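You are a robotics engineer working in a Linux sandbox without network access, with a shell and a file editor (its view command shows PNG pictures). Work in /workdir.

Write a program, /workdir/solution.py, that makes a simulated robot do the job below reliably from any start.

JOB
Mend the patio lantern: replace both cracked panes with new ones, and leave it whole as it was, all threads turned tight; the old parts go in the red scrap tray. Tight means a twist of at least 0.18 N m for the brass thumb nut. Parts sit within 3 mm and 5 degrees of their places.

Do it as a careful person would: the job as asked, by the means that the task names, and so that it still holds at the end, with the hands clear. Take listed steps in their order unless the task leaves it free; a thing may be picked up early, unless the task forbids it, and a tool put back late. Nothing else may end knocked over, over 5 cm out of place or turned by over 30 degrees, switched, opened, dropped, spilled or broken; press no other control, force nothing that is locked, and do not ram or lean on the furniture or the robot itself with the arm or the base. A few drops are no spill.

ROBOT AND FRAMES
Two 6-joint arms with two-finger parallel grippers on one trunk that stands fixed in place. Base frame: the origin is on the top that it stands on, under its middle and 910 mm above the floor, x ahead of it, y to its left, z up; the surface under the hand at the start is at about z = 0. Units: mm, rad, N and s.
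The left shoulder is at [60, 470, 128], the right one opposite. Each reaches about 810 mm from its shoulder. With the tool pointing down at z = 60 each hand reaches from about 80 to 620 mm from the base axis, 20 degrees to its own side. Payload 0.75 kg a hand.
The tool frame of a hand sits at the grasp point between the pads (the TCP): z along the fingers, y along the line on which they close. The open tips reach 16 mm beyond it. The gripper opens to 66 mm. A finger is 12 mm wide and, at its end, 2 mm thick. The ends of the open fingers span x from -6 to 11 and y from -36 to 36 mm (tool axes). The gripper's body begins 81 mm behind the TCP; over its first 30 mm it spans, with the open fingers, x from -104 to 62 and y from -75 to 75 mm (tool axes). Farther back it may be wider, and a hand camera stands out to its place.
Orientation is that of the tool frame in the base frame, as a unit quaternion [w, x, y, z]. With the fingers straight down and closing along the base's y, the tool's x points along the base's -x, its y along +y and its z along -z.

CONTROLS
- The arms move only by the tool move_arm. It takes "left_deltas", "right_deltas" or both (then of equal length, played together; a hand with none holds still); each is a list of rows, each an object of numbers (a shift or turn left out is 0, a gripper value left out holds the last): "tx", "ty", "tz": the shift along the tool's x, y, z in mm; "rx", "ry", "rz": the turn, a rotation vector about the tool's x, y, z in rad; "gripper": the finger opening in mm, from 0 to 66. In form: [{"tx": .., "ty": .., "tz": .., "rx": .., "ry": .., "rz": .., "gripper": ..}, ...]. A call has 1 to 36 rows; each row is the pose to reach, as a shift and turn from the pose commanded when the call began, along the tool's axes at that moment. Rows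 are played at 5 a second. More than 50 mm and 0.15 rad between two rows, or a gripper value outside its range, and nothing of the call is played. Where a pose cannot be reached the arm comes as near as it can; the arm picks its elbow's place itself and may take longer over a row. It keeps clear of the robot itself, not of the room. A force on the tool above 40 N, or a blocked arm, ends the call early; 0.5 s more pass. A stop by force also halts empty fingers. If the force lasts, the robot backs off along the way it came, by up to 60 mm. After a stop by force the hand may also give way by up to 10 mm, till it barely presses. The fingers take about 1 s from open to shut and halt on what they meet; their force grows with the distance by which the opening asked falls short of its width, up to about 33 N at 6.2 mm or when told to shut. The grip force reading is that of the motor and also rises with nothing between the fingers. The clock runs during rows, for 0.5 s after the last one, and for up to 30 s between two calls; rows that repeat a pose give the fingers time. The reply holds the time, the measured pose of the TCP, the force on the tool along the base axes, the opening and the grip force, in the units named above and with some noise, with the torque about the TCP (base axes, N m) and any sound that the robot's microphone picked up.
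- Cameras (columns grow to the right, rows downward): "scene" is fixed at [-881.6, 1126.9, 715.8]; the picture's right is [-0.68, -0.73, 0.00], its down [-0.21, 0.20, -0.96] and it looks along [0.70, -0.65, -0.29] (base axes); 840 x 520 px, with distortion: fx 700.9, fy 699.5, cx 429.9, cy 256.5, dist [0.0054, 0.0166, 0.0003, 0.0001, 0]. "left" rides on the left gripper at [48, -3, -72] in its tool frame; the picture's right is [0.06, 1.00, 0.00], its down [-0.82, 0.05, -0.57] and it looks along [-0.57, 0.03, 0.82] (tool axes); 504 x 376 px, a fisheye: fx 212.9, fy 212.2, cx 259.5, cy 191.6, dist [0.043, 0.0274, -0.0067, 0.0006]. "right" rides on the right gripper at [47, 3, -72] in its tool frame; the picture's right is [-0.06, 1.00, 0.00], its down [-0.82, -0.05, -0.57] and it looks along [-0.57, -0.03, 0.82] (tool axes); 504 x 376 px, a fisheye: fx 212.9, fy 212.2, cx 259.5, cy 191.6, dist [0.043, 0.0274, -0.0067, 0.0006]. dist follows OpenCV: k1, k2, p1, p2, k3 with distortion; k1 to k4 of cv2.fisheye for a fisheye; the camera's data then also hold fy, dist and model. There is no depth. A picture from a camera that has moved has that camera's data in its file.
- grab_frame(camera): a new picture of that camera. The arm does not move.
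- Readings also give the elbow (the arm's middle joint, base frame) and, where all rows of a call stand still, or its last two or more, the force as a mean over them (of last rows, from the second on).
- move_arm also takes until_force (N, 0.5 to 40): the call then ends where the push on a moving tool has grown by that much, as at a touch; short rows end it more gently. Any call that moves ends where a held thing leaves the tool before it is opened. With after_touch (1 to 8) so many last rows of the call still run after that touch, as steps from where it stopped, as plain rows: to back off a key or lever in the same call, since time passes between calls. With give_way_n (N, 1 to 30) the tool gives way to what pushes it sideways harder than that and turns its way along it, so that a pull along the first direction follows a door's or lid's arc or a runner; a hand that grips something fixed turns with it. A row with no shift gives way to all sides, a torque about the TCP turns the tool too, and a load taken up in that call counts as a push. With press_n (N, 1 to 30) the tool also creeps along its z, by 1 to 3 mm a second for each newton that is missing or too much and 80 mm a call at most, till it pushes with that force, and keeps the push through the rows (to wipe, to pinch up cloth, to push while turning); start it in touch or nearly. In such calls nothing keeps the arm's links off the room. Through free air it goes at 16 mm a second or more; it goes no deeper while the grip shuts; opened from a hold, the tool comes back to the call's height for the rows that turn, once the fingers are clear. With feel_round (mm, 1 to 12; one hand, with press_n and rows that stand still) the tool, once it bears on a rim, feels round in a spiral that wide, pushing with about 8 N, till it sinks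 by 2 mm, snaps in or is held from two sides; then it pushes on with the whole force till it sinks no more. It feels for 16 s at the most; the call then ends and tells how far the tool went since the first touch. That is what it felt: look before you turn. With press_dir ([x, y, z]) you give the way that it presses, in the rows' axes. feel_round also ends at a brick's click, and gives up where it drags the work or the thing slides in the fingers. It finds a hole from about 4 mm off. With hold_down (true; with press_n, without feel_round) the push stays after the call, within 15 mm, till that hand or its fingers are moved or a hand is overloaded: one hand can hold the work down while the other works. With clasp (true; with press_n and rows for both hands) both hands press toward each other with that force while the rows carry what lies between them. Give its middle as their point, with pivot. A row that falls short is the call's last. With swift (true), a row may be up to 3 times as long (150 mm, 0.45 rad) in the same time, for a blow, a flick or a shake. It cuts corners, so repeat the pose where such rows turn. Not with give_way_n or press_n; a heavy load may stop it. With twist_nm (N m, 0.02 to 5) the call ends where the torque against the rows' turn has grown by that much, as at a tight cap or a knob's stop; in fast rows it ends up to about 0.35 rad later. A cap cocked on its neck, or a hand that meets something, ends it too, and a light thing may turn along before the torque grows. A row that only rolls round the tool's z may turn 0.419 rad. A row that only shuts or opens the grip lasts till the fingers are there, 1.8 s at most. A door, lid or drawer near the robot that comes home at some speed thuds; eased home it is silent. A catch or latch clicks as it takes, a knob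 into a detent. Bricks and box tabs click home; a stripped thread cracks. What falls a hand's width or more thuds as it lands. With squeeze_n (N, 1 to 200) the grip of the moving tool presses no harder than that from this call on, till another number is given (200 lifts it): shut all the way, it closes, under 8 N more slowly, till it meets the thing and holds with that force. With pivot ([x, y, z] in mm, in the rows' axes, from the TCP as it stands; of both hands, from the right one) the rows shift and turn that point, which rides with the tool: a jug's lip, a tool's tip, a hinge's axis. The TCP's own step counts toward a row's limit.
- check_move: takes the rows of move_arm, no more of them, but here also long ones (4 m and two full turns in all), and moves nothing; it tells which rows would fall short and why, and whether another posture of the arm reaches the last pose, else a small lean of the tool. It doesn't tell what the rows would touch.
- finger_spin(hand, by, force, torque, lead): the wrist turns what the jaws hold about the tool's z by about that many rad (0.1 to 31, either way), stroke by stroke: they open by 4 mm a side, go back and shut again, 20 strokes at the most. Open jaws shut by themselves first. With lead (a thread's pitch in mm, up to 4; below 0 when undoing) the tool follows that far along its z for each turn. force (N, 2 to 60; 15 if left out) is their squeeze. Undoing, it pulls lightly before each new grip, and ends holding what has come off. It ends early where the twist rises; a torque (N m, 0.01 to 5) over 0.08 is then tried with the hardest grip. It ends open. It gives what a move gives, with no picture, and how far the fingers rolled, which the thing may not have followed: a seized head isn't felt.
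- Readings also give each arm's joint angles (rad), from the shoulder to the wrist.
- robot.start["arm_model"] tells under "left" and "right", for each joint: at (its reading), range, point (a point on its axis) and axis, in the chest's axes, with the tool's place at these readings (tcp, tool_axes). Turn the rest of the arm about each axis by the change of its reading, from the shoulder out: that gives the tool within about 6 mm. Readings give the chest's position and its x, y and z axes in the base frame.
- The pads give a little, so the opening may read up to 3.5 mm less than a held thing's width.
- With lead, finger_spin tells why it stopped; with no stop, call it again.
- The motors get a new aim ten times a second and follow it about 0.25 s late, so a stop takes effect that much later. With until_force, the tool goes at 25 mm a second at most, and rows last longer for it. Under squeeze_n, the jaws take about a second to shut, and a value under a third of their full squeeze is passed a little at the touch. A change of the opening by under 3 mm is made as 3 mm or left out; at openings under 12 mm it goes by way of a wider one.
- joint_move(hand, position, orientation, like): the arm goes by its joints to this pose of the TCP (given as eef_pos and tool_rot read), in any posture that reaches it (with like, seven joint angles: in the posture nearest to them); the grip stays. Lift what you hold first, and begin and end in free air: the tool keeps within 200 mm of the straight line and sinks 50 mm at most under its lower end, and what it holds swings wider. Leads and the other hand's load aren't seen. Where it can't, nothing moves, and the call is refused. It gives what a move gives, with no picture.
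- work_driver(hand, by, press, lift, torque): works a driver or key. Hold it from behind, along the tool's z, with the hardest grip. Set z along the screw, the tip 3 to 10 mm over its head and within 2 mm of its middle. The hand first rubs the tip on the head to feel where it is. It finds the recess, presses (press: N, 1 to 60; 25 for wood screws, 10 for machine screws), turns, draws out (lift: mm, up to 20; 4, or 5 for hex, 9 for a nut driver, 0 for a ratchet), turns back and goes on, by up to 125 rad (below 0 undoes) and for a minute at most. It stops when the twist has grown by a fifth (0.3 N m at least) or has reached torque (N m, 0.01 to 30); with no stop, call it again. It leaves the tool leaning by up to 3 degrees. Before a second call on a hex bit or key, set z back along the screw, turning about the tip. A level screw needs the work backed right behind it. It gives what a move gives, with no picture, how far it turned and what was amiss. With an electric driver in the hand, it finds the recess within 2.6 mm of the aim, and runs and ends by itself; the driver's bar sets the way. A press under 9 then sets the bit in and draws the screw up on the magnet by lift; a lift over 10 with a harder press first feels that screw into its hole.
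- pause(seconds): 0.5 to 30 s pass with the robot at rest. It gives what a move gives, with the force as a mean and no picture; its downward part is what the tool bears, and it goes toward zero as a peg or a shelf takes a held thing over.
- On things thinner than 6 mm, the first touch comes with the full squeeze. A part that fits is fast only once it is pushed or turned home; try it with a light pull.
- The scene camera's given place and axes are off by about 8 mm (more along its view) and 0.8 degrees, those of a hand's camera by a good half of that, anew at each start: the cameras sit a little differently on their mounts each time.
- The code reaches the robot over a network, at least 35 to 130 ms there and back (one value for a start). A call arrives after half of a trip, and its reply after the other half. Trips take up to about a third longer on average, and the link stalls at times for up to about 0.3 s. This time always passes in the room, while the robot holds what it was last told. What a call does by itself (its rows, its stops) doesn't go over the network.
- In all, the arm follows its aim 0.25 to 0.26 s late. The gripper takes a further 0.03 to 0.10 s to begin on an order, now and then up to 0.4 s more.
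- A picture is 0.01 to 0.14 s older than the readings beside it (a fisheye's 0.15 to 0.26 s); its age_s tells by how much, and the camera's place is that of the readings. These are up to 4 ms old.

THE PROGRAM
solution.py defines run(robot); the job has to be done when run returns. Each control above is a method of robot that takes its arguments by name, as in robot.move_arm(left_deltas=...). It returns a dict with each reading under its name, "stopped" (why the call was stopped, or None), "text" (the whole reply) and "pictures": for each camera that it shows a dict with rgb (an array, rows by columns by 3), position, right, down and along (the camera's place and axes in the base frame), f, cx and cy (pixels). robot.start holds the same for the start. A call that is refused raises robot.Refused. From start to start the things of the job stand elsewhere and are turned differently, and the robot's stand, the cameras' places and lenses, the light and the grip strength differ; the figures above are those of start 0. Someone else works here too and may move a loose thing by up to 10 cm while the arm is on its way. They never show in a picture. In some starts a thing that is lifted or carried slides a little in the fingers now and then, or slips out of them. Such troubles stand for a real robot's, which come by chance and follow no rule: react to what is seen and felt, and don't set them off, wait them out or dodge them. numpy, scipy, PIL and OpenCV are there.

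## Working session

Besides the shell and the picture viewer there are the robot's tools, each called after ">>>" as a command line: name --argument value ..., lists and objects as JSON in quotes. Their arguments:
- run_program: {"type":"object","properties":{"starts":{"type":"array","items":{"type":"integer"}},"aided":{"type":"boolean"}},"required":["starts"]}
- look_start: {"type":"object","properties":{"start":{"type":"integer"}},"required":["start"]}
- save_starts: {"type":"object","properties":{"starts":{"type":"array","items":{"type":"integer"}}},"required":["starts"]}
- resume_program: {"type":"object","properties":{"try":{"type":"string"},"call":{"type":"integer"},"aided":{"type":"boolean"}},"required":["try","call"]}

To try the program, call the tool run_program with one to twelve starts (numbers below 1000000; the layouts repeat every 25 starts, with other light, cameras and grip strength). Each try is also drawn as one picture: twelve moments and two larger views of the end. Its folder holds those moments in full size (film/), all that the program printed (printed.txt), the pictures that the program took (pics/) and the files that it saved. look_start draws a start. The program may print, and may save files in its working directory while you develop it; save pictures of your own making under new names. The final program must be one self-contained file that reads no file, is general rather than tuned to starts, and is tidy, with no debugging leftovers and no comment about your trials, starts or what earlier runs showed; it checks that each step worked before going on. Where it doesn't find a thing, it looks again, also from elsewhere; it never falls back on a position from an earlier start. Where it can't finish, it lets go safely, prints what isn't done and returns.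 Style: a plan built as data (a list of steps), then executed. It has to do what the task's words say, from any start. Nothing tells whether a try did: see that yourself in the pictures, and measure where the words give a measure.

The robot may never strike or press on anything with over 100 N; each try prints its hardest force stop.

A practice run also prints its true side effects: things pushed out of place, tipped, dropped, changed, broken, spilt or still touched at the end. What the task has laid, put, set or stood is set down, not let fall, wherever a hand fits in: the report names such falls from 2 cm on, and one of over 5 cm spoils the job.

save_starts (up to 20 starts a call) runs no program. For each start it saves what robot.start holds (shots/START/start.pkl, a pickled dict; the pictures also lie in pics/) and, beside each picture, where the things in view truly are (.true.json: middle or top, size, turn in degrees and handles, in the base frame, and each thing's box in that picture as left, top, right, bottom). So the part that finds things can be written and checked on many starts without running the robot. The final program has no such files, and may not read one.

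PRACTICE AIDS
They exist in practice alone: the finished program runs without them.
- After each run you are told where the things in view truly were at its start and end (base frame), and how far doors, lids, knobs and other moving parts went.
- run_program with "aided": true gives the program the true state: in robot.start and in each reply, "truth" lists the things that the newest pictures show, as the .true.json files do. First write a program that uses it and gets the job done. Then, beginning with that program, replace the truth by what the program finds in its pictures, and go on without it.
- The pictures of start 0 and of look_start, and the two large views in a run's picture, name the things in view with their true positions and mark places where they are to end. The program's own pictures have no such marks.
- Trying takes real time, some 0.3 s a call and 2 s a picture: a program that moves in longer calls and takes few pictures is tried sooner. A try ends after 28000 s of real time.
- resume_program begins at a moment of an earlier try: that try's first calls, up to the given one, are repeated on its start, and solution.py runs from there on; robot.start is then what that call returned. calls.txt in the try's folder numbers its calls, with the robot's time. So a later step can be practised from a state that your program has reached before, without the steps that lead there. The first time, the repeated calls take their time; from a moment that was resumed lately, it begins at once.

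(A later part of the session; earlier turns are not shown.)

```bash
cd /workdir && cat src/f_*.py src/g_*.py
```

```text
# ------------------------------------------------------------ finding things

SURE, UNSURE, FALLEN = (12, 12, 2.5, 0.012, 0.012, 0.06), (25, 25, 20, 0.08, 0.08, 0.1), (25, 25, 20, 0.2, 0.2, 0.2)
AIM = unit([-0.17, 0, 1])


def good(found, count=30):
    return found.quality > 0.6 and found.count >= count


def recognise(world, view, name, focus, reach=160):
    """Fit a thing in a view: at its last place, else at any patch of its colour within reach of that."""
    kind, last, solids = KINDS[name], world.poses.get(name), world.solids(name)
    others, least = world.others(view, name), 14 if kind is NUT else 40
    doubt = FALLEN if name in world.fallen else SURE if world.surveyed else UNSURE
    if last is not None:
        found = fit(view, inv(view.pose) @ last, solids, doubt, focus, others)
        if good(found, least) and found.quality > 0.72:
            return found
    seeds = [flat(*at[:2], level, 0 if last is None else yaw_of(last))
             for level in ({0, last[2, 3]} if name in world.fallen else {0})
             for at, width in blobs(view, kind.colour, level + kind.height)
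             if 0.3 < width / kind.width < 2.2 and np.all((WORK_AREA[0] < at[:2]) & (at[:2] < WORK_AREA[1]))
             and (last is None or np.linalg.norm(at[:2] - last[:2, 3]) < reach)]
    twins = [T for other, T in world.poses.items() if other != name and KINDS[other] is kind]
    seeds = [T for T in seeds if all(apart(T, twin) > 18 for twin in twins)][:6] + ([] if last is None else [last])
    guesses = search(view, seeds, solids, kind.period, min(0.6 * kind.width, 63))
    if last is not None and kind.period:
        period = np.pi / 2 if name == "lantern" and world.surveyed else kind.period
        guesses = [flat(*T[:3, 3], yaw_of(last) + wrap(yaw_of(T) - yaw_of(last), period)) for T in guesses]
    fits = [fit(view, inv(view.pose) @ T, solids, doubt, focus, others, (16, 10, 6, 3, 2)) for T in guesses[:6]]
    fits = [found for found in fits
            if good(found, least) and all(apart(view.pose @ found.pose, twin) > 18 for twin in twins)]
    return max(fits, key=lambda found: found.quality, default=None)


def viewpoints(world, arm, target, distances, elevations, room):
    """Postures from which the hand's camera sees a target between its fingers."""
    postures = []
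    aside = np.cross(Y, AIM)
    for distance, elevation in product(distances, np.array(elevations) * DEG):
        for azimuth in np.arange(0, 360, 30 if elevation < 1.5 else 360) * DEG:
            toward = about(Z, azimuth) @ about(Y, np.pi / 2 + elevation)
            for roll in np.arange(0, 360, 45) * DEG:
                R = (toward @ about(Z, roll))[:3, :3] @ np.array([aside, Y, AIM])
                q = arm.solve(pose(target - distance * R @ AIM - R @ arm.mount[:3, 3], R), 0.02)
                if q is not None and abs(q[3]) < 1.3:
                    postures.append(q)
    if not postures:
        return []
    return [q for q, gap in zip(postures, world.gaps(arm, postures, 66)) if gap > room]


def look_from(world, arm, q, gripper=66):
    world.travel(arm, forward(arm.side, q + arm.offsets), None if arm.load else gripper)
    return arm.look()


def overviews(world, arm, target):
    """Views of a target from above, beginning with the handiest one and then from well apart."""
    postures = viewpoints(world, arm, target, (280, 350), (90, 70, 50), 35)
    used = []
    while postures and len(used) < 4:
        def cost(q):
            spacing = min((np.linalg.norm(q - p) for p in used), default=0)
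            return 3 * tilt_of(forward(arm.side, q) @ DOWN) + 0.2 * np.linalg.norm(q - arm.joints) - min(spacing, 2)
        used.append(postures.pop(int(np.argmin([cost(q) for q in postures]))))
        yield look_from(world, arm, used[-1])


def locate(world, arm, name, focus=(0, 0, 0), here=True):
    """Look at a thing and renew its pose; returns how far its focus was from where it was thought to be."""
    last = world.poses[name]

    def views():
        if here:
            yield arm.look()
        yield from overviews(world, arm, carry(last, Z * KINDS[name].height))

    for attempt, view in enumerate(views()):
        found = recognise(world, view, name, focus, 160 + 100 * max(attempt - 1, 0))
        if found:
            T = view.pose @ found.pose
            if name not in world.fallen:
                T = levelled(T, focus)
                T[2, 3] = last[2, 3] if name in PARTS else T[2, 3]
            world.poses[name] = T
            return apart(T, last, focus)
    raise Trouble(f"the {name} is not to be seen")


# --------------------------------------------------------------- calibration

STATIONS = [(205, 190, 0, 66), (310, 200, 0, 40), (230, 320, 0, 22), (320, 150, 90, 66), (320, 420, 0, 66),
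            (250, 150, -90, 66), (150, 260, 90, 66)]
MIDDLE = {"lantern": Z * 150, "block": Z * 34, "tray": Z * 30}
JOINT_DOUBT = 0.04
POSE_NOISE = np.array([0.9, 0.9, 0.9, 0.004, 0.004, 0.004])


def sightings_of(world, name, arm=None):
    """The sightings of a thing at its present place."""
    found = [s for s in world.sightings if s.name == name]
    return [s for s in found if s.stay == found[-1].stay and arm in (None, s.view.arm)]


def calibrate(world):
    """Fit the joint offsets of both arms, and the places of the things, to all sightings; returns the misfits."""
    stays = {(s.name, s.stay): flat(*carry(s.view.pose @ s.fit.pose, s.focus)[:2], 0, yaw_of(s.view.pose @ s.fit.pose))
             for s in world.sightings}
    weights = [np.linalg.cholesky(np.linalg.inv(s.fit.covariance + np.diag(POSE_NOISE ** 2))).T for s in world.sightings]

    def unpack(x):
        places = {stay: T @ flat(*d[:2], 0, d[2]) for (stay, T), d in zip(stays.items(), x[12:].reshape(-1, 3))}
        return dict(zip(world.arms, x[:12].reshape(2, 6))), places

    def misfit(x):
        offsets, places = unpack(x)
        errors = []
        for s, weight in zip(world.sightings, weights):
            camera = forward(s.view.arm.side, s.view.joints + offsets[s.view.arm]) @ s.view.arm.mount
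            errors.append(weight @ twist(inv(camera @ s.fit.pose @ pose(s.focus)) @ places[s.name, s.stay] @ pose(s.focus)))
        return np.concatenate(errors)

    x = np.zeros(12 + 3 * len(stays))
    spread = np.r_[np.full(12, JOINT_DOUBT), np.tile([100, 100, 0.5], len(stays))]
    for scale in (30, 3):
        x, _ = robust_solve(misfit, x, spread, scale, 1.0, 3)
    offsets, places = unpack(x)
    for arm in world.arms:
        arm.offsets = offsets[arm]
    for s in world.sightings:
        s.view.pose = forward(s.view.arm.side, s.view.joints + s.view.arm.offsets) @ s.view.arm.mount
        world.poses[s.name] = places[s.name, s.stay]
    return np.linalg.norm(misfit(x).reshape(-1, 6), axis=1)


def note(world, view, name):
    """Add a view of a thing to the calibration. A thing that doesn't agree with earlier views has been moved."""
    view.pose = forward(view.arm.side, view.joints + view.arm.offsets) @ view.arm.mount
    found = recognise(world, view, name, MIDDLE[name], 260)
    if found:
        stay = max((s.stay for s in world.sightings if s.name == name), default=0)
        world.sightings.append(Sighting(view, name, stay, found, MIDDLE[name]))
        if calibrate(world).max() > 12:
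            world.sightings[-1] = world.sightings[-1]._replace(stay=stay + 1)
            if calibrate(world).max() > 12:
                world.sightings.pop()
                calibrate(world)
                return False
    return bool(found)


def most_telling(world, arm, postures):
    """The posture whose view of the lantern tells most about the arm's joint offsets."""
    target = carry(world.poses["lantern"], MIDDLE["lantern"])

    def information(q):
        J = np.vstack([screws(arm.side, q, target), np.eye(6)[[0, 1, 5]]]) / POSE_NOISE
        distance = np.linalg.norm(forward(arm.side, q)[:3, 3] - target)
        return J @ J.T / (1 + (distance / 150) ** 2)

    known = np.diag(np.r_[np.full(6, JOINT_DOUBT), 100, 100, 1] ** -2.0)
    known = known + sum(information(s.view.joints) for s in sightings_of(world, "lantern", arm))
    return int(np.argmax([np.linalg.slogdet(known + information(q))[1] - 0.15 * abs(q[5] - arm.joints[5])
                          for q in postures]))


def first_looks(world):
    """Look over the table with both hands until the lantern, the block and the tray have been seen."""
    views = {arm: [] for arm in world.arms}
    for count, (x, y, yaw, opening) in enumerate(STATIONS):
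        for arm in sorted(world.arms, key=lambda arm: abs(arm.tool[1, 3])):
            world.travel(arm, flat(x, -y * SIDE[arm.side], 325, yaw * DEG * SIDE[arm.side]) @ DOWN, opening)
            views[arm].append(arm.look())
        if count >= 2:
            for arm in world.arms:
                arm.mount = fit_mount(arm.side, views[arm])
            for name, arm in product([name for name in MIDDLE if name not in world.poses], world.arms):
                any(note(world, view, name) for view in views[arm][::-1])
            if set(MIDDLE) <= set(world.poses):
                return views
    raise Trouble("not to be seen: " + ", ".join(name for name in MIDDLE if name not in world.poses))


def survey(world):
    """Find the things of the job, and learn how the arms and their cameras truly sit."""
    views = first_looks(world)
    for arm in sorted(world.arms, key=lambda arm: abs(arm.tool[1, 3])):
        world.rest(world.other(arm))
        postures = []
        for count in range(10):
            seen = len(sightings_of(world, "lantern", arm))
            if seen >= 7:
                break
            if count < 3:
                postures = viewpoints(world, arm, carry(world.poses["lantern"], Z * 125), (220, 280, 340),
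                                      (90, 70, 55, 40), 40 if seen else 70)
            if postures:
                views[arm].append(look_from(world, arm, postures.pop(most_telling(world, arm, postures))))
                note(world, views[arm][-1], "lantern")
        for name in ("block", "tray"):
            if world.poses[name][1, 3] * SIDE[arm.side] < 80:
                any(note(world, view, name) for view in overviews(world, arm, carry(world.poses[name], MIDDLE[name])))
        arm.mount = fit_mount(arm.side, views[arm])
    calibrate(world)
    if min(len(sightings_of(world, "lantern", arm)) for arm in world.arms) < 4:
        raise Trouble("the lantern has not been seen well enough")
    world.surveyed = True


# -------------------------------------------------------------------- cracks

def crack_marks(world, view, T):
    """For each window of the lantern at T in a view: how many pixels show it, and how strong its thin lines are."""
    solids = body_solids(np.zeros(3)) + [Box("blue", (-48, -48, 28), (48, 48, POST_TOP))]
    solids += roof_solids(SEATS["roof"][:3, 3]) + frame_solids(SEATS["frame"][:3, 3])
    windows = [(T @ W, [Box(f"pane {k}", (-40, -1.5, 14), (40, 1.5, 100))]) for k, W in enumerate(WINDOWS)]
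    pixels = np.stack(np.meshgrid(*map(np.arange, view.size)), axis=-1)
    _, found = cast([(T, solids), *windows, *world.others(view, "lantern")], view.rays(pixels))
    square = np.ones((5, 5), np.uint8)
    hidden = cv2.morphologyEx((likeness("black", view.rgb) > 0.5).astype(np.uint8), cv2.MORPH_OPEN, square)
    light = cv2.GaussianBlur(view.rgb[..., 0], (0, 0), 0.6)
    lines = cv2.morphologyEx(light, cv2.MORPH_TOPHAT, square) / (cv2.blur(light, (9, 9)) + 1e-3)
    masks = [cv2.erode(((found == f"pane {k}") & (hidden == 0) & view.inside(pixels)).astype(np.uint8), square) > 0
             for k in range(len(WINDOWS))]
    return [(mask.sum(), np.percentile(lines[mask], 97) if mask.any() else 0.0) for mask in masks]


def window_views(world, windows):
    """Further views from outside of the windows that are still in doubt."""
    for attempt, k, arm in product(range(2), range(len(WINDOWS)), world.arms):
        if k in windows():
            W = world.poses["lantern"] @ WINDOWS[k] @ shift(z=PANE_HEIGHT / 2)
            postures = viewpoints(world, arm, W[:3, 3], (180 + 50 * attempt, 280), (50, 38, 26), 35)
            facing = [-unit(carry(inv(W) @ forward(arm.side, q), arm.mount[:3, 3]))[1] for q in postures]
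            if max(facing, default=0) > 0.45:
                world.rest(world.other(arm))
                view = look_from(world, arm, postures[int(np.argmax(facing))])
                found = recognise(world, view, "lantern", MIDDLE["lantern"])
                if found:
                    yield view, found.pose


def find_cracks(world):
    """Tell the two cracked panes from the two sound ones."""
    marks = [(0, 0.0)] * len(WINDOWS)

    def seen(low, high):
        return {k for k, (area, lines) in enumerate(marks) if area > 500 and low < lines <= high}

    def in_doubt():
        return set(range(len(WINDOWS))) - seen(0.28, np.inf) - seen(0, 0.16)

    known = [(s.view, s.fit.pose) for s in sightings_of(world, "lantern")]
    for count, (view, T) in enumerate(chain(known, window_views(world, in_doubt)), 1):
        marks = list(map(max, marks, crack_marks(world, view, T)))
        cracked, sound = seen(0.28, np.inf), seen(0, 0.16)
        if count >= len(known) and max(len(cracked), len(sound)) == 2:
            world.cracked = cracked if len(cracked) == 2 else cracked | in_doubt()
            return
    raise Trouble("the cracked panes can't be told from the sound ones")

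# ------------------------------------------------------------------ handling

SPAN = 593.0
TOUCH = 5.0


def shortfall(arm, places, height, spare=0.0):
    """How far places (x + iy) lie outside the room in which an arm holds its tool upright at some height."""
    x, y, z = shoulder(arm.side)
    offset = places - complex(x, y)
    reach = np.sqrt(SPAN ** 2 - (height + HAND - z) ** 2)
    beyond = SIDE[arm.side] * (np.angle(offset) - arm.offsets[0]) - JOINT_HIGH[0] + 0.012
    return np.hypot(np.maximum(np.abs(offset) - reach + spare, 0), np.maximum(beyond * np.abs(offset) + spare, 0))


def lean_of(T):
    return tilt_of(T @ DOWN)


def with_roll(arm, T, roll):
    """The same tool pose but for the reading of the last joint."""
    q = backward(arm.side, T)
    return T if q is None else T @ about(Z, roll + arm.offsets[5] - q[5])


def hover(world, arm, name, target, rise, opening=None, focus=(0, 0, 0)):
    """Stay over a thing until a look finds it where it was aimed at; target gives the tool pose from the thing's."""
    for attempt in range(5):
        T = target(world.poses[name])
        grasp, over = inv(world.poses[name]) @ T, arm.above(T, rise)
        world.travel(arm, over, opening)
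        if locate(world, arm, name, focus) < 9 and (attempt or apart(arm.tool, over) < 20):
            if apart(arm.tool, over) > 20:
                world.travel(arm, over, opening)
            return world.poses[name] @ grasp
    raise Trouble(f"the {name} doesn't stay in one place")


def approach(world, arm, name, target, rise, opening, focus=(0, 0, 0)):
    """Bring the open fingers round a thing; returns the tool pose."""
    T = hover(world, arm, name, target, rise, opening, focus)
    over = arm.above(T, 0.7 * rise)
    arm.follow(arm.straight(arm.tool, over, 5) + arm.straight(over, T, 6))
    miss = arm.tool[:3, 3] - T[:3, 3]
    if np.linalg.norm([*miss[:2], max(miss[2], 0)]) > 6 or arm.settle(T, tries=6) > 2.5:
        raise Trouble(f"the fingers don't get round the {name}")
    return T


def seize(arm, name, T):
    """Shut the fingers on a part that stands at T."""
    if abs(arm.grip(0) - PARTS[name].width) > min(4, 0.7 * PARTS[name].width):
        raise Trouble(f"the fingers have missed the {name}")
    grasp = inv(arm.tool) @ T
    arm.load = as_load(name, grasp)


def lift(arm, rise, slow=12):
    """Go up, gently at first."""
    T = arm.tool
    over = arm.above(T, slow)
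    arm.follow(arm.straight(T, over, 3) + arm.straight(over, arm.above(T, rise), 9))


def let_go(arm, rise=45, opening=None):
    """Take the push off a load that has been set down, open the fingers and go up."""
    load, arm.load = arm.load, None
    arm.follow([arm.joints], lead=0, relax=False)
    arm.grip(opening or PARTS[load.name].opening)
    lift(arm, rise, min(rise, 30))


def measure_load(world, arm):
    """Renew where a part sits in the hand, in which it may have slid; False if it can't be made out."""
    view, load, fits = arm.look(), arm.load, []
    focus = inv(load.pose)[:3, 3] * (1, 1, 0.5)
    for x, z in product((0, 6, -6, 12, -12), (0, 6)):
        fits.append(fit(view, inv(arm.mount) @ shift(x, 0, z) @ load.pose, world.solids(load.name),
                        (3, 3, 3, 0.04, 0.04, 0.04), focus, reaches=(16, 10, 6, 3, 2)))
        if fits[-1].quality > 0.85:
            break
    found = max(fits, key=lambda found: found.quality)
    if good(found, 14):
        arm.load = as_load(load.name, arm.mount @ found.pose)
    return good(found, 14)


def descend(arm, goal, point=(0, 0, 0), stride=1.6, steer=False, touch=TOUCH):
    """Go down by strides until a point of the tool is at its height in the goal; False if the load bears before.

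    With steer, the point is kept right over its goal until it is about to touch."""
    height, last = carry(goal, point)[2], arm.aim
    goal = shift(z=min(carry(last, point)[2] - height, 0)) @ goal
    stops, first, trim = arm.straight(last, goal, stride), arm.need(last), np.zeros(6)
    for count, q in enumerate(stops + [arm.need(shift(z=-1.4 * k) @ goal) for k in range(1, 5)], 1):
        at = carry(arm.tool, point)
        if steer and at[2] > height + 5:
            trim += 0.7 * arm.steering(point, [*(carry(goal, point) - at)[:2], yaw_of(goal @ inv(arm.tool))])
        arm.follow(np.linspace(first, q + trim, 3 + int(stride / 6))[1:], relax=False, start=first)
        first = q + trim
        if arm.bearing > touch:
            return False
        if (steer or count >= len(stops)) and carry(arm.tool, point)[2] < height + 0.8:
            return True
    return False


def touch_down(arm, T, early=14.0, late=10.0):
    """Lower a load onto what lies under it, which it meets at about T."""
    if not descend(arm, shift(z=early) @ T, stride=12):
        raise Trouble(f"the {arm.load.name} meets something too early")
    if descend(arm, shift(z=-late) @ T) or arm.bearing < TOUCH:
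        raise Trouble(f"nothing bears the {arm.load.name}")


def spiral(radius):
    angles = np.sqrt(np.linspace(0, 1, int(2.2 * radius ** 2) + 6)) * 2 * np.pi * radius / 1.5
    radii = radius * angles / angles[-1]
    moves = np.c_[radii * np.cos(angles), radii * np.sin(angles), 0 * angles]
    return np.vstack([moves, np.linspace(moves[-1], (0, 0, 0), 4)[1:]])


def sweep(direction, width):
    return np.outer(np.interp(np.linspace(0, 4, int(6 * width) + 1), range(5), (0, width, 0, -width, 0)), direction)


def sink(arm, goal, point, searches, steer=False):
    """Lower a load by one stage and feel about where it is held up; returns the sideways shift that let it pass."""
    if descend(arm, goal, point, steer=steer):
        return np.eye(4)
    for moves in searches:
        arm.jiggle(point, moves)
        at, wanted = carry(arm.tool, point), carry(goal, point)
        slip = shift(*(at - wanted)[:2]) @ around(wanted, Z, yaw_of(arm.tool @ inv(goal)))
        if arm.bearing < TOUCH and descend(arm, slip @ goal, point):
            return slip
    return None


def bare_places(world, arm, name, obstacles):
    """Places on the table for a part, best first: near the lantern, and with room to take it up again."""
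    radius = np.hypot(*KINDS[name].hull[0][:2])
    places = np.array([complex(x, y) for x, y in product(range(120, 541, 10), range(-780, 781, 10))])
    points = np.c_[places.real, places.imag, np.zeros(len(places))]
    gaps = np.array([box_gap(points, T, (*hull[:2], -500, 500)) for T, hull in obstacles])
    room, headroom = gaps.min(axis=0), gaps[[T[2, 3] + hull[3] > 80 for T, hull in obstacles]].min(axis=0)
    from_shoulder = np.abs(places - complex(*shoulder(arm.side)[:2]))
    cost = (0.5 * np.abs(places - complex(*world.poses["lantern"][:2, 3])) + 2 * shortfall(arm, places, 50, 100)
            + 2 * np.maximum(radius + 35 - room, 0) + 4 * np.maximum(160 - headroom, 0))
    usable = (shortfall(arm, places, 150, 0.6 * radius) == 0) & (from_shoulder > 200 + 0.6 * radius)
    usable &= (room > 0.7 * radius + 15) & (np.abs(places.imag) + radius < WORK_AREA[1, 1])
    return points[usable][np.argsort(cost[usable])]


def free_place(world, arm):
    """A tool pose that has the load upright on the table; a nut leaves the best places to roof and frame."""
    name, obstacles = arm.load.name, world.obstacles()[1:]
    for large in ("roof", "frame"):
        if KINDS[name] is NUT and large in world.mounted:
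            spots = bare_places(world, arm, large, obstacles)
            obstacles += [(pose(spot), (85, 85, 0, 20)) for spot in spots[:1]]
    for spot in bare_places(world, arm, name, obstacles)[::3]:
        options = [[flat(*spot, yaw * DEG) @ inv(arm.load.pose)] for yaw in range(0, 360, 30)]
        index = world.handiest(arm, options, PARTS[name].opening, obstacles, room=15)
        if index is not None:
            return options[index][0]
    raise Trouble("there is no free place on the table")
```

```bash
cd /workdir && cat src/h_*.py src/i_*.py
```

```text
# ---------------------------------------------------------- walking the lantern
# The lantern is too heavy to lift. Held by its chimney and tipped onto a corner, it can be swung about that corner.

PIVOTS, FINE_PIVOTS = (np.array([(*68 * corner, angle * DEG) for corner, angle in product(CORNERS, angles) if angle])
                       for angles in (range(-36, 37, 12), range(-36, 37, 6)))
RIM = np.outer(70 + 1j * np.arange(-70, 70, 14), [1, 1j, -1, -1j]).ravel()
CHIMNEY, TIP = 192.0, 3 * DEG
CHIMNEY_GRASPS = [flat(0, 0, CHIMNEY, yaw * DEG) @ DOWN @ about(Y, lean * DEG)
                  for yaw, lean in product(range(0, 360, 15), (0, 10, -10, 18, -18, 24, -24, 30, -30))]


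def planar(T):
    return complex(*T[:2, 3]), np.exp(1j * yaw_of(T))


def outside(points, half_x, half_y):
    return np.hypot(np.maximum(np.abs(points.real) - half_x, 0), np.maximum(np.abs(points.imag) - half_y, 0))


def clearance(world, place, heading):
    """The room that the lantern's foot has at these places and headings."""
    rim = place[..., None] + heading[..., None] * RIM
    room = np.full(place.shape, np.inf)
    for T, (half_x, half_y, bottom, _) in world.obstacles(("lantern", *SEATS))[1:]:
        at, turn = planar(T)
        if bottom == 0 and box_gap(world.poses["lantern"][:3, 3], T, (half_x, half_y, 0, 1)) < 450:
            room = np.minimum(room, outside((rim - at) / turn, half_x, half_y).min(axis=-1))
    return room


def search_walk(world, miss, menus, spare):
    """The fewest pivots (x, y, angle), one from each menu, that bring the miss to zero; None if there are none."""
    place, heading = (np.array([value]) for value in planar(world.poses["lantern"]))
    if miss(place, heading, 0.0)[0] == 0:
        return []
    least_room = min(5 + spare, clearance(world, place, heading)[0] - 2)
    routes, cost = np.zeros((1, 0, 3)), np.zeros(1)
    for menu in menus:
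        corners, turns = menu[:, :2] @ [[1], [1j]], np.exp(1j * np.outer(menu[:, 2], [0, 1 / 3, 2 / 3, 1]))
        places = place[:, None, None] + heading[:, None, None] * corners * (1 - turns)
        headings = heading[:, None, None] * turns
        room = clearance(world, places[..., 1:], headings[..., 1:]).min(axis=-1)
        lean = np.min([shortfall(arm, places, CHIMNEY).max(axis=-1) for arm in world.arms], axis=0)
        costs = cost[:, None] + lean / 60 + 0.5 * np.abs(menu[:, 2]) + np.maximum(30 - room, 0) / 20
        parent, choice = np.nonzero((room > least_room) & (lean < 89 - spare))
        place, heading, cost = places[parent, choice, -1], headings[parent, choice, -1], costs[parent, choice]
        routes, misses = np.concatenate([routes[parent], menu[choice, None]], axis=1), miss(place, heading, spare)
        if np.any(misses == 0):
            return list(routes[np.argmin(np.where(misses == 0, cost + miss(place, heading, 16.0) / 5, np.inf))])
        if len(cost) > 500:
            order = np.argsort(misses + 10 * cost)
            cells = np.round(np.c_[place.real / 10, place.imag / 10, np.angle(heading) / 0.2][order])
            keep = order[np.sort(np.unique(cells, axis=0, return_index=True)[1])[:500]]
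            place, heading, cost, routes = place[keep], heading[keep], cost[keep], routes[keep]
    return None


def plan_walk(world, miss, rest=()):
    """A route close to the rest of an earlier one, else a new one."""
    close = [np.array([(x, y, np.clip(angle + change * DEG, -0.72, 0.72)) for change in range(-6, 7, 3)])
             for x, y, angle in rest]
    routes = (search_walk(world, miss, *way) for way in ((close, 3), ([PIVOTS] * 8, 9), ([FINE_PIVOTS] * 8, 4)))
    return next((route for route in routes if route is not None), None)


def pivot(world, corner, angle):
    """Tip the lantern onto a corner, swing it about that corner and let it down again."""
    def stance(L, tip, turn):
        return L @ around(corner, Z, turn) @ around(corner, unit(np.cross(Z, corner)), TIP * tip)

    def grasp_for(arm, L):
        stances = [L, stance(L, 1, 0), stance(L, 1, angle / 2), stance(L, 1, angle), stance(L, 0, angle)]
        index = world.handiest(arm, [[S @ G for S in stances] for G in CHIMNEY_GRASPS], 60,
                               world.obstacles(("lantern", "roof")), [4 * lean_of(G) for G in CHIMNEY_GRASPS])
        if index is None:
            raise Trouble("there is no grasp by which to swing the lantern")
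        return L @ CHIMNEY_GRASPS[index]

    ends = np.array([planar(stance(world.poses["lantern"], 0, turn))[0] for turn in (0, angle)])
    arm = min(world.arms, key=lambda arm: shortfall(arm, ends, CHIMNEY).max() + 0.02 * apart(arm.tool, world.poses["lantern"]))
    world.rest(world.other(arm))
    approach(world, arm, "lantern", lambda L: grasp_for(arm, L), 60, 60, Z * CHIMNEY)
    L = world.poses["lantern"]
    world.home = L if world.home is None else world.home
    if abs(arm.grip(0) - PARTS["roof"].width) > 4:
        raise Trouble("the fingers have missed the chimney")
    grasp, extra = inv(L) @ arm.tool, np.zeros(3)
    count = int(abs(angle) / (8 * DEG)) + 1
    stages = [(np.linspace(0.1, 1, 8), np.zeros(8)), (np.ones(1), np.zeros(1))]
    stages += [(np.ones(5), angle * (i + np.linspace(0.2, 1, 5)) / count) for i in range(count)]
    stages += [(np.linspace(0.9, 0, 8), np.full(8, angle))]
    for tips, turns in stages:
        stances = [stance(L, tip, turn) for tip, turn in zip(tips, turns)]
        push = [tip * (11 * S[:3, :3] @ unit(corner) + 3 * Z + extra) for tip, S in zip(tips, stances)]
        arm.follow([arm.need(S @ grasp) for S in stances], push=push, relax=tips[-1] == 0)
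        error = (stances[-1] @ grasp - arm.tool)[:3, 3] * (1, 1, 0)
        extra = extra + 0.4 * error
        if np.linalg.norm(error) > 22:
            arm.follow([arm.joints], lead=0)
            break
    world.poses["lantern"] = levelled(arm.tool @ inv(grasp), Z * CHIMNEY)
    arm.grip(60)
    lift(arm, 62, 30)
    locate(world, arm, "lantern", Z * CHIMNEY)


def walk(world, miss):
    """Pivot the lantern until miss(place, heading, spare) is zero, adjusting the route after each look."""
    route = []
    for _ in range(16):
        route = plan_walk(world, miss, route[1:])
        if route is None:
            raise Trouble("there is no way to walk the lantern")
        if not route:
            return
        pivot(world, route[0] * (1, 1, 0), route[0][2])
    raise Trouble("the lantern doesn't get to its place")


def out_of_place(world, arm, balls):
    """A measure of how far the lantern is from where an arm can work on it and it is clear of these balls."""
    spots = [(0j, 230)] + [(planar(SEATS[nut])[0], 212) for nut in SEATS if KINDS[nut] is NUT]
    spots += [(planar(WINDOWS[k])[0], 256) for k in world.cracked]
    balls = balls[balls[:, 2] - balls[:, 3] < STUD_TIP + 10]

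    def miss(place, heading, spare):
        room = outside((balls[:, :2] @ (1, 1j) - place[:, None]) / heading[:, None], 57, 57) - balls[:, 3]
        return np.max([shortfall(arm, place + heading * spot, height, spare) for spot, height in spots]
                      + [9 + spare - room.min(axis=1)], axis=0)
    return miss


def choose_worker(world):
    """The arm for which the lantern has to be walked least, if possible one that reaches the new panes itself."""
    for pairs in ([(arm, arm) for arm in world.arms], [(arm, world.other(arm)) for arm in world.arms]):
        choices = []
        for (worker, fetcher), skip in product(pairs, (tuple(SEATS), ("lantern", *SEATS))):
            picks = [block_grasp(world, fetcher, world.poses["block"], k, skip) for k in world.stocked]
            if all(T is not None for T in picks):
                miss = out_of_place(world, worker, np.vstack([arm_balls(fetcher, fetcher.need(T), 24) for T in picks]))
                route = plan_walk(world, miss)
                if route is not None:
                    choices.append((len(route) + max(map(lean_of, picks)) / (10 * DEG), worker, miss))
        if choices:
            return min(choices, key=lambda choice: choice[0])[1:]
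    raise Trouble("the lantern and the new panes are out of reach")


def walk_within_reach(world):
    """Bring the lantern to where one arm reaches all of it from above."""
    for arm in world.arms:
        world.rest(arm)
    world.worker, miss = choose_worker(world)
    walk(world, miss)
    world.rest(world.other(world.worker))


def walk_home(world):
    if world.home is not None:
        at, turn = planar(world.home)
        walk(world, lambda place, heading, spare: np.maximum(np.abs(place - at) - 22 + spare, 0)
             + 100 * np.maximum(np.abs(np.angle(heading / turn)) - (13 - spare / 2) * DEG, 0))

# ------------------------------------------------------- roof, frame and nuts

STROKE, STROKE_RISE, NUT_START = 5.48, 0.87, 6.0
TIGHT = 0.30
AIMS = [(0, 0)] + [(1.8 * np.cos(angle), 1.8 * np.sin(angle)) for angle in np.array([0, 2, 4, 1, 3, 5]) * np.pi / 3]


def seat_of(world, name):
    return world.poses["lantern"] @ world.seat(name)


def serves_at_seat(world, arm, name, grasp):
    """Whether a part held like this can be put on the lantern."""
    poses = [shift(z=rise) @ seat_of(world, name) @ grasp for rise in (0, 30)]
    return lean_of(grasp) < 8 * DEG and (KINDS[name] is NUT or world.handiest(arm, [poses], 40, FIXTURES) is not None)


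def part_grasp(world, arm, name, T):
    """The tool pose to take a part at T with; if possible an upright one that also serves at the part's seat."""
    grasps = [G @ around((3, 0, 8), Y, lean * DEG) for lean, G in product(range(-45, 46, 15), PARTS[name].grasps)]
    on_lantern = T[2, 3] > 100
    obstacles = world.obstacles((name, "lantern", *SEATS) if on_lantern else (name,))[1:]
    costs = [5 * lean_of(G) + 2 * (not serves_at_seat(world, arm, name, G))
             + 0.01 * apart(seat_of(world, name) @ G, pose(shoulder(arm.side))) for G in grasps]
    index = world.handiest(arm, [[T @ G, shift(z=28) @ T @ G] for G in grasps], PARTS[name].opening, obstacles, costs)
    if index is None:
        raise Trouble(f"there is no grasp for the {name}")
    return T @ grasps[index]


def park(world, arm):
    """Set the part in the hand down on the table, and note where it is."""
    name, T = arm.load.name, free_place(world, arm)
    place = T @ arm.load.pose
    world.travel(arm, arm.above(T, 45))
    measure_load(world, arm)
    touch_down(arm, place @ inv(arm.load.pose))
    world.poses[name] = flat(*(arm.tool @ arm.load.pose)[:2, 3], 1.0, yaw_of(place))
    let_go(arm, 62)
    locate(world, arm, name)


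def take_up(world, arm, name):
    """Take a loose part from where it lies."""
    approach(world, arm, name, lambda T: part_grasp(world, arm, name, T), 62, PARTS[name].opening)
    seize(arm, name, world.poses[name])
    del world.poses[name]
    world.fallen.discard(name)
    lift(arm, 50, 25)


def fetch(world, arm, name):
    """Take a parked part in a grasp that serves at its seat, setting it down elsewhere first if need be."""
    for _ in range(3):
        take_up(world, arm, name)
        if serves_at_seat(world, arm, name, inv(arm.load.pose)):
            return
        park(world, arm)
    raise Trouble(f"the {name} can't be taken as it has to be held")


def note_fall(world, name, T):
    """A part has slipped from the fingers at T: it is to be looked for below, on the lantern or on the table."""
    over_lantern = np.abs(carry(inv(world.poses["lantern"]), T[:3, 3])[:2]).max() < 80
    world.poses[name] = flat(*T[:2, 3], SEATS[name][2, 3] + 8 if over_lantern else 0, yaw_of(T))
    world.fallen.add(name)


def gather_fallen(world):
    """Find each part that has fallen, and park it properly."""
    for name in list(world.fallen):
        locate(world, world.worker, name, here=False)
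        take_up(world, world.worker, name)
        park(world, world.worker)


def lift_off(world, name):
    """Take the roof or the frame off the studs and park it."""
    arm = world.worker
    if name in world.mounted:
        approach(world, arm, "lantern", lambda L: part_grasp(world, arm, name, L @ SEATS[name]), 55,
                 PARTS[name].opening, SEATS[name][:3, 3])
        seize(arm, name, seat_of(world, name))
        del world.mounted[name]
        lift(arm, 50, STUD_TIP + 3 - SEATS[name][2, 3])
    if arm.load:
        park(world, arm)


def thread_on(world, arm, name, offset):
    """Lower the part in the hand over the studs, feeling for them where it is held up; False if it doesn't go on."""
    height, point = STUD_TIP - SEATS[name][2, 3], arm.load.pose[:3, 3]
    seat = seat_of(world, name)
    if KINDS[name] is NUT:
        seat = flat(*seat[:3, 3], yaw_of(arm.tool @ arm.load.pose))
    T = shift(*offset) @ seat @ inv(arm.load.pose)
    arm.line(shift(z=height + 11) @ T, 4)
    end = NUT_START if KINDS[name] is NUT else 0.0
    for stage, rise in enumerate((height - 3.5, end + 3) if height - end > 10 else (height - 3.5,)):
        slip = sink(arm, shift(z=rise) @ T, point, [spiral(2.5)] * (stage + 1), steer=stage == 0)
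        if slip is None:
            return False
        T = slip @ T
    return not descend(arm, shift(z=end - 4) @ T, point)


def put_back(world, name):
    """Put a parked part on the studs again. Roof and frame hide the lantern, so it is looked at before."""
    arm, is_nut = world.worker, KINDS[name] is NUT
    focus = SEATS[name][:3, 3] * (1, 1, 0) + Z * 160
    rise = STUD_TIP + 14 - SEATS[name][2, 3]

    def target(L):
        T = L @ SEATS[name] @ inv(arm.load.pose)
        return with_roll(arm, T, -STROKE / 2) if is_nut else T

    if name in world.mounted:
        return
    if arm.load:
        park(world, arm)
    if not is_nut:
        hover(world, arm, "lantern", lambda L: part_grasp(world, arm, name, L @ SEATS[name]), rise, 66, focus)
    fetch(world, arm, name)
    for offset in AIMS:
        if is_nut:
            hover(world, arm, "lantern", target, rise, None, focus)
        else:
            world.travel(arm, arm.above(target(world.poses["lantern"]), rise))
        if not measure_load(world, arm):
            raise Trouble(f"the {name} is not to be made out in the hand")
        if thread_on(world, arm, name, offset):
            world.mounted[name] = NUT_START if is_nut else 0.0
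            let_go(arm, 40)
            return
        lift(arm, 20)
    raise Trouble(f"the {name} doesn't go on the studs")


def reach_for_nut(world, arm, name, roll):
    """Bring the open fingers round a nut on its stud; returns the tool pose for the nut when it is run down."""
    grasp = world.seat(name) @ NUT_PART.grasps[0]
    T = approach(world, arm, "lantern", lambda L: with_roll(arm, L @ grasp, roll), 34, 36, grasp[:3, 3])
    return shift(z=-world.mounted[name]) @ T


def grip_nut(arm, name, squeeze=200):
    if abs(arm.grip(0, squeeze) - NUT_PART.width) > 4:
        raise Trouble(f"the fingers have missed the {name}")


def felt_place(T, touches):
    """Shift a tool pose onto a nut. Each touch, a pose of the shut fingers, tells where it is along their line."""
    lines = np.array([touch[:2, 1] for touch in touches])
    gaps = [touch[:2, 1] @ (touch - T)[:2, 3] for touch in touches]
    return shift(*np.linalg.solve(lines.T @ lines + 0.1 * np.eye(2), lines.T @ gaps)) @ T


def comes_free(arm):
    """Pull lightly at what the fingers hold."""
    here, height = arm.joints, arm.tool[2, 3]
    up = arm.need(shift(z=5) @ arm.tool)
    arm.follow([up, up], relax=False)
    if arm.tool[2, 3] - height > 1.5 and arm.bearing > -TOUCH:
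        return True
    arm.follow([here], lead=0)
    return False


def unscrew(world, name):
    """Turn a nut off its stud and park it."""
    arm = world.worker
    if name in world.mounted:
        T = reach_for_nut(world, arm, name, STROKE / 2)
        for stroke in range(14):
            grip_nut(arm, name, 15 if stroke else 200)
            gripped = arm.tool
            arm.roll(-STROKE)
            T = felt_place(T, [gripped, arm.tool])
            world.mounted[name] = min(world.mounted[name] + STROKE_RISE, NUT_START)
            if world.mounted[name] == NUT_START and comes_free(arm):
                break
            arm.grip(34)
            arm.roll(STROKE)
            arm.settle(shift(z=world.mounted[name]) @ T, 1.0)
        else:
            raise Trouble(f"the {name} doesn't come off")
        seize(arm, name, arm.tool @ inv(NUT_PART.grasps[0]))
        del world.mounted[name]
        lift(arm, 30)
    if arm.load:
        park(world, arm)


def resisting_twist(arm):
    return -arm.reading("torque") @ arm.tool[:3, 2]


def snug_up(arm):
    """Turn on in small steps; True once the twist shows the nut to be tight."""
    twists = []
    while arm.joints[5] < JOINT_HIGH[5] - 0.1:
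        arm.roll(0.04 if twists and twists[-1] > 0.2 else 0.08)
        twists.append(resisting_twist(arm))
        if len(twists) >= 2 and np.mean(twists[-2:]) > TIGHT:
            return True
        if len(twists) >= 8 and np.mean(twists[-4:]) > 0.24 and np.mean(twists[-4:]) < np.mean(twists[-8:-4]) + 0.02:
            return True
        if len(twists) >= 6 and max(twists[-3:]) < 0.1:
            return False
    return False


def tighten(world, name):
    """Run a nut down its stud and turn it tight."""
    arm = world.worker
    T = reach_for_nut(world, arm, name, -STROKE / 2)
    seated = False
    for _ in range(18):
        grip_nut(arm, name)
        gripped = arm.tool
        if seated and snug_up(arm):
            if world.mounted[name] > 2.5:
                raise Trouble(f"the {name} jams before it is down")
            world.mounted[name] = 0.0
            arm.grip(36)
            lift(arm, 34)
            return
        seated = not seated and (not arm.roll(STROKE, twist_nm=0.12) or resisting_twist(arm) > 0.14)
        T = felt_place(T, [gripped, arm.tool])
        world.mounted[name] = max(world.mounted[name] - STROKE_RISE * (arm.joints[5] / STROKE + 0.5), 0.0)
        arm.grip(34)
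        if not arm.anchored:
            arm.anchor()
        arm.roll(-STROKE / 2 - arm.joints[5])
        arm.settle(shift(z=world.mounted[name]) @ T, 0.8)
    raise Trouble(f"the {name} doesn't get tight")
```

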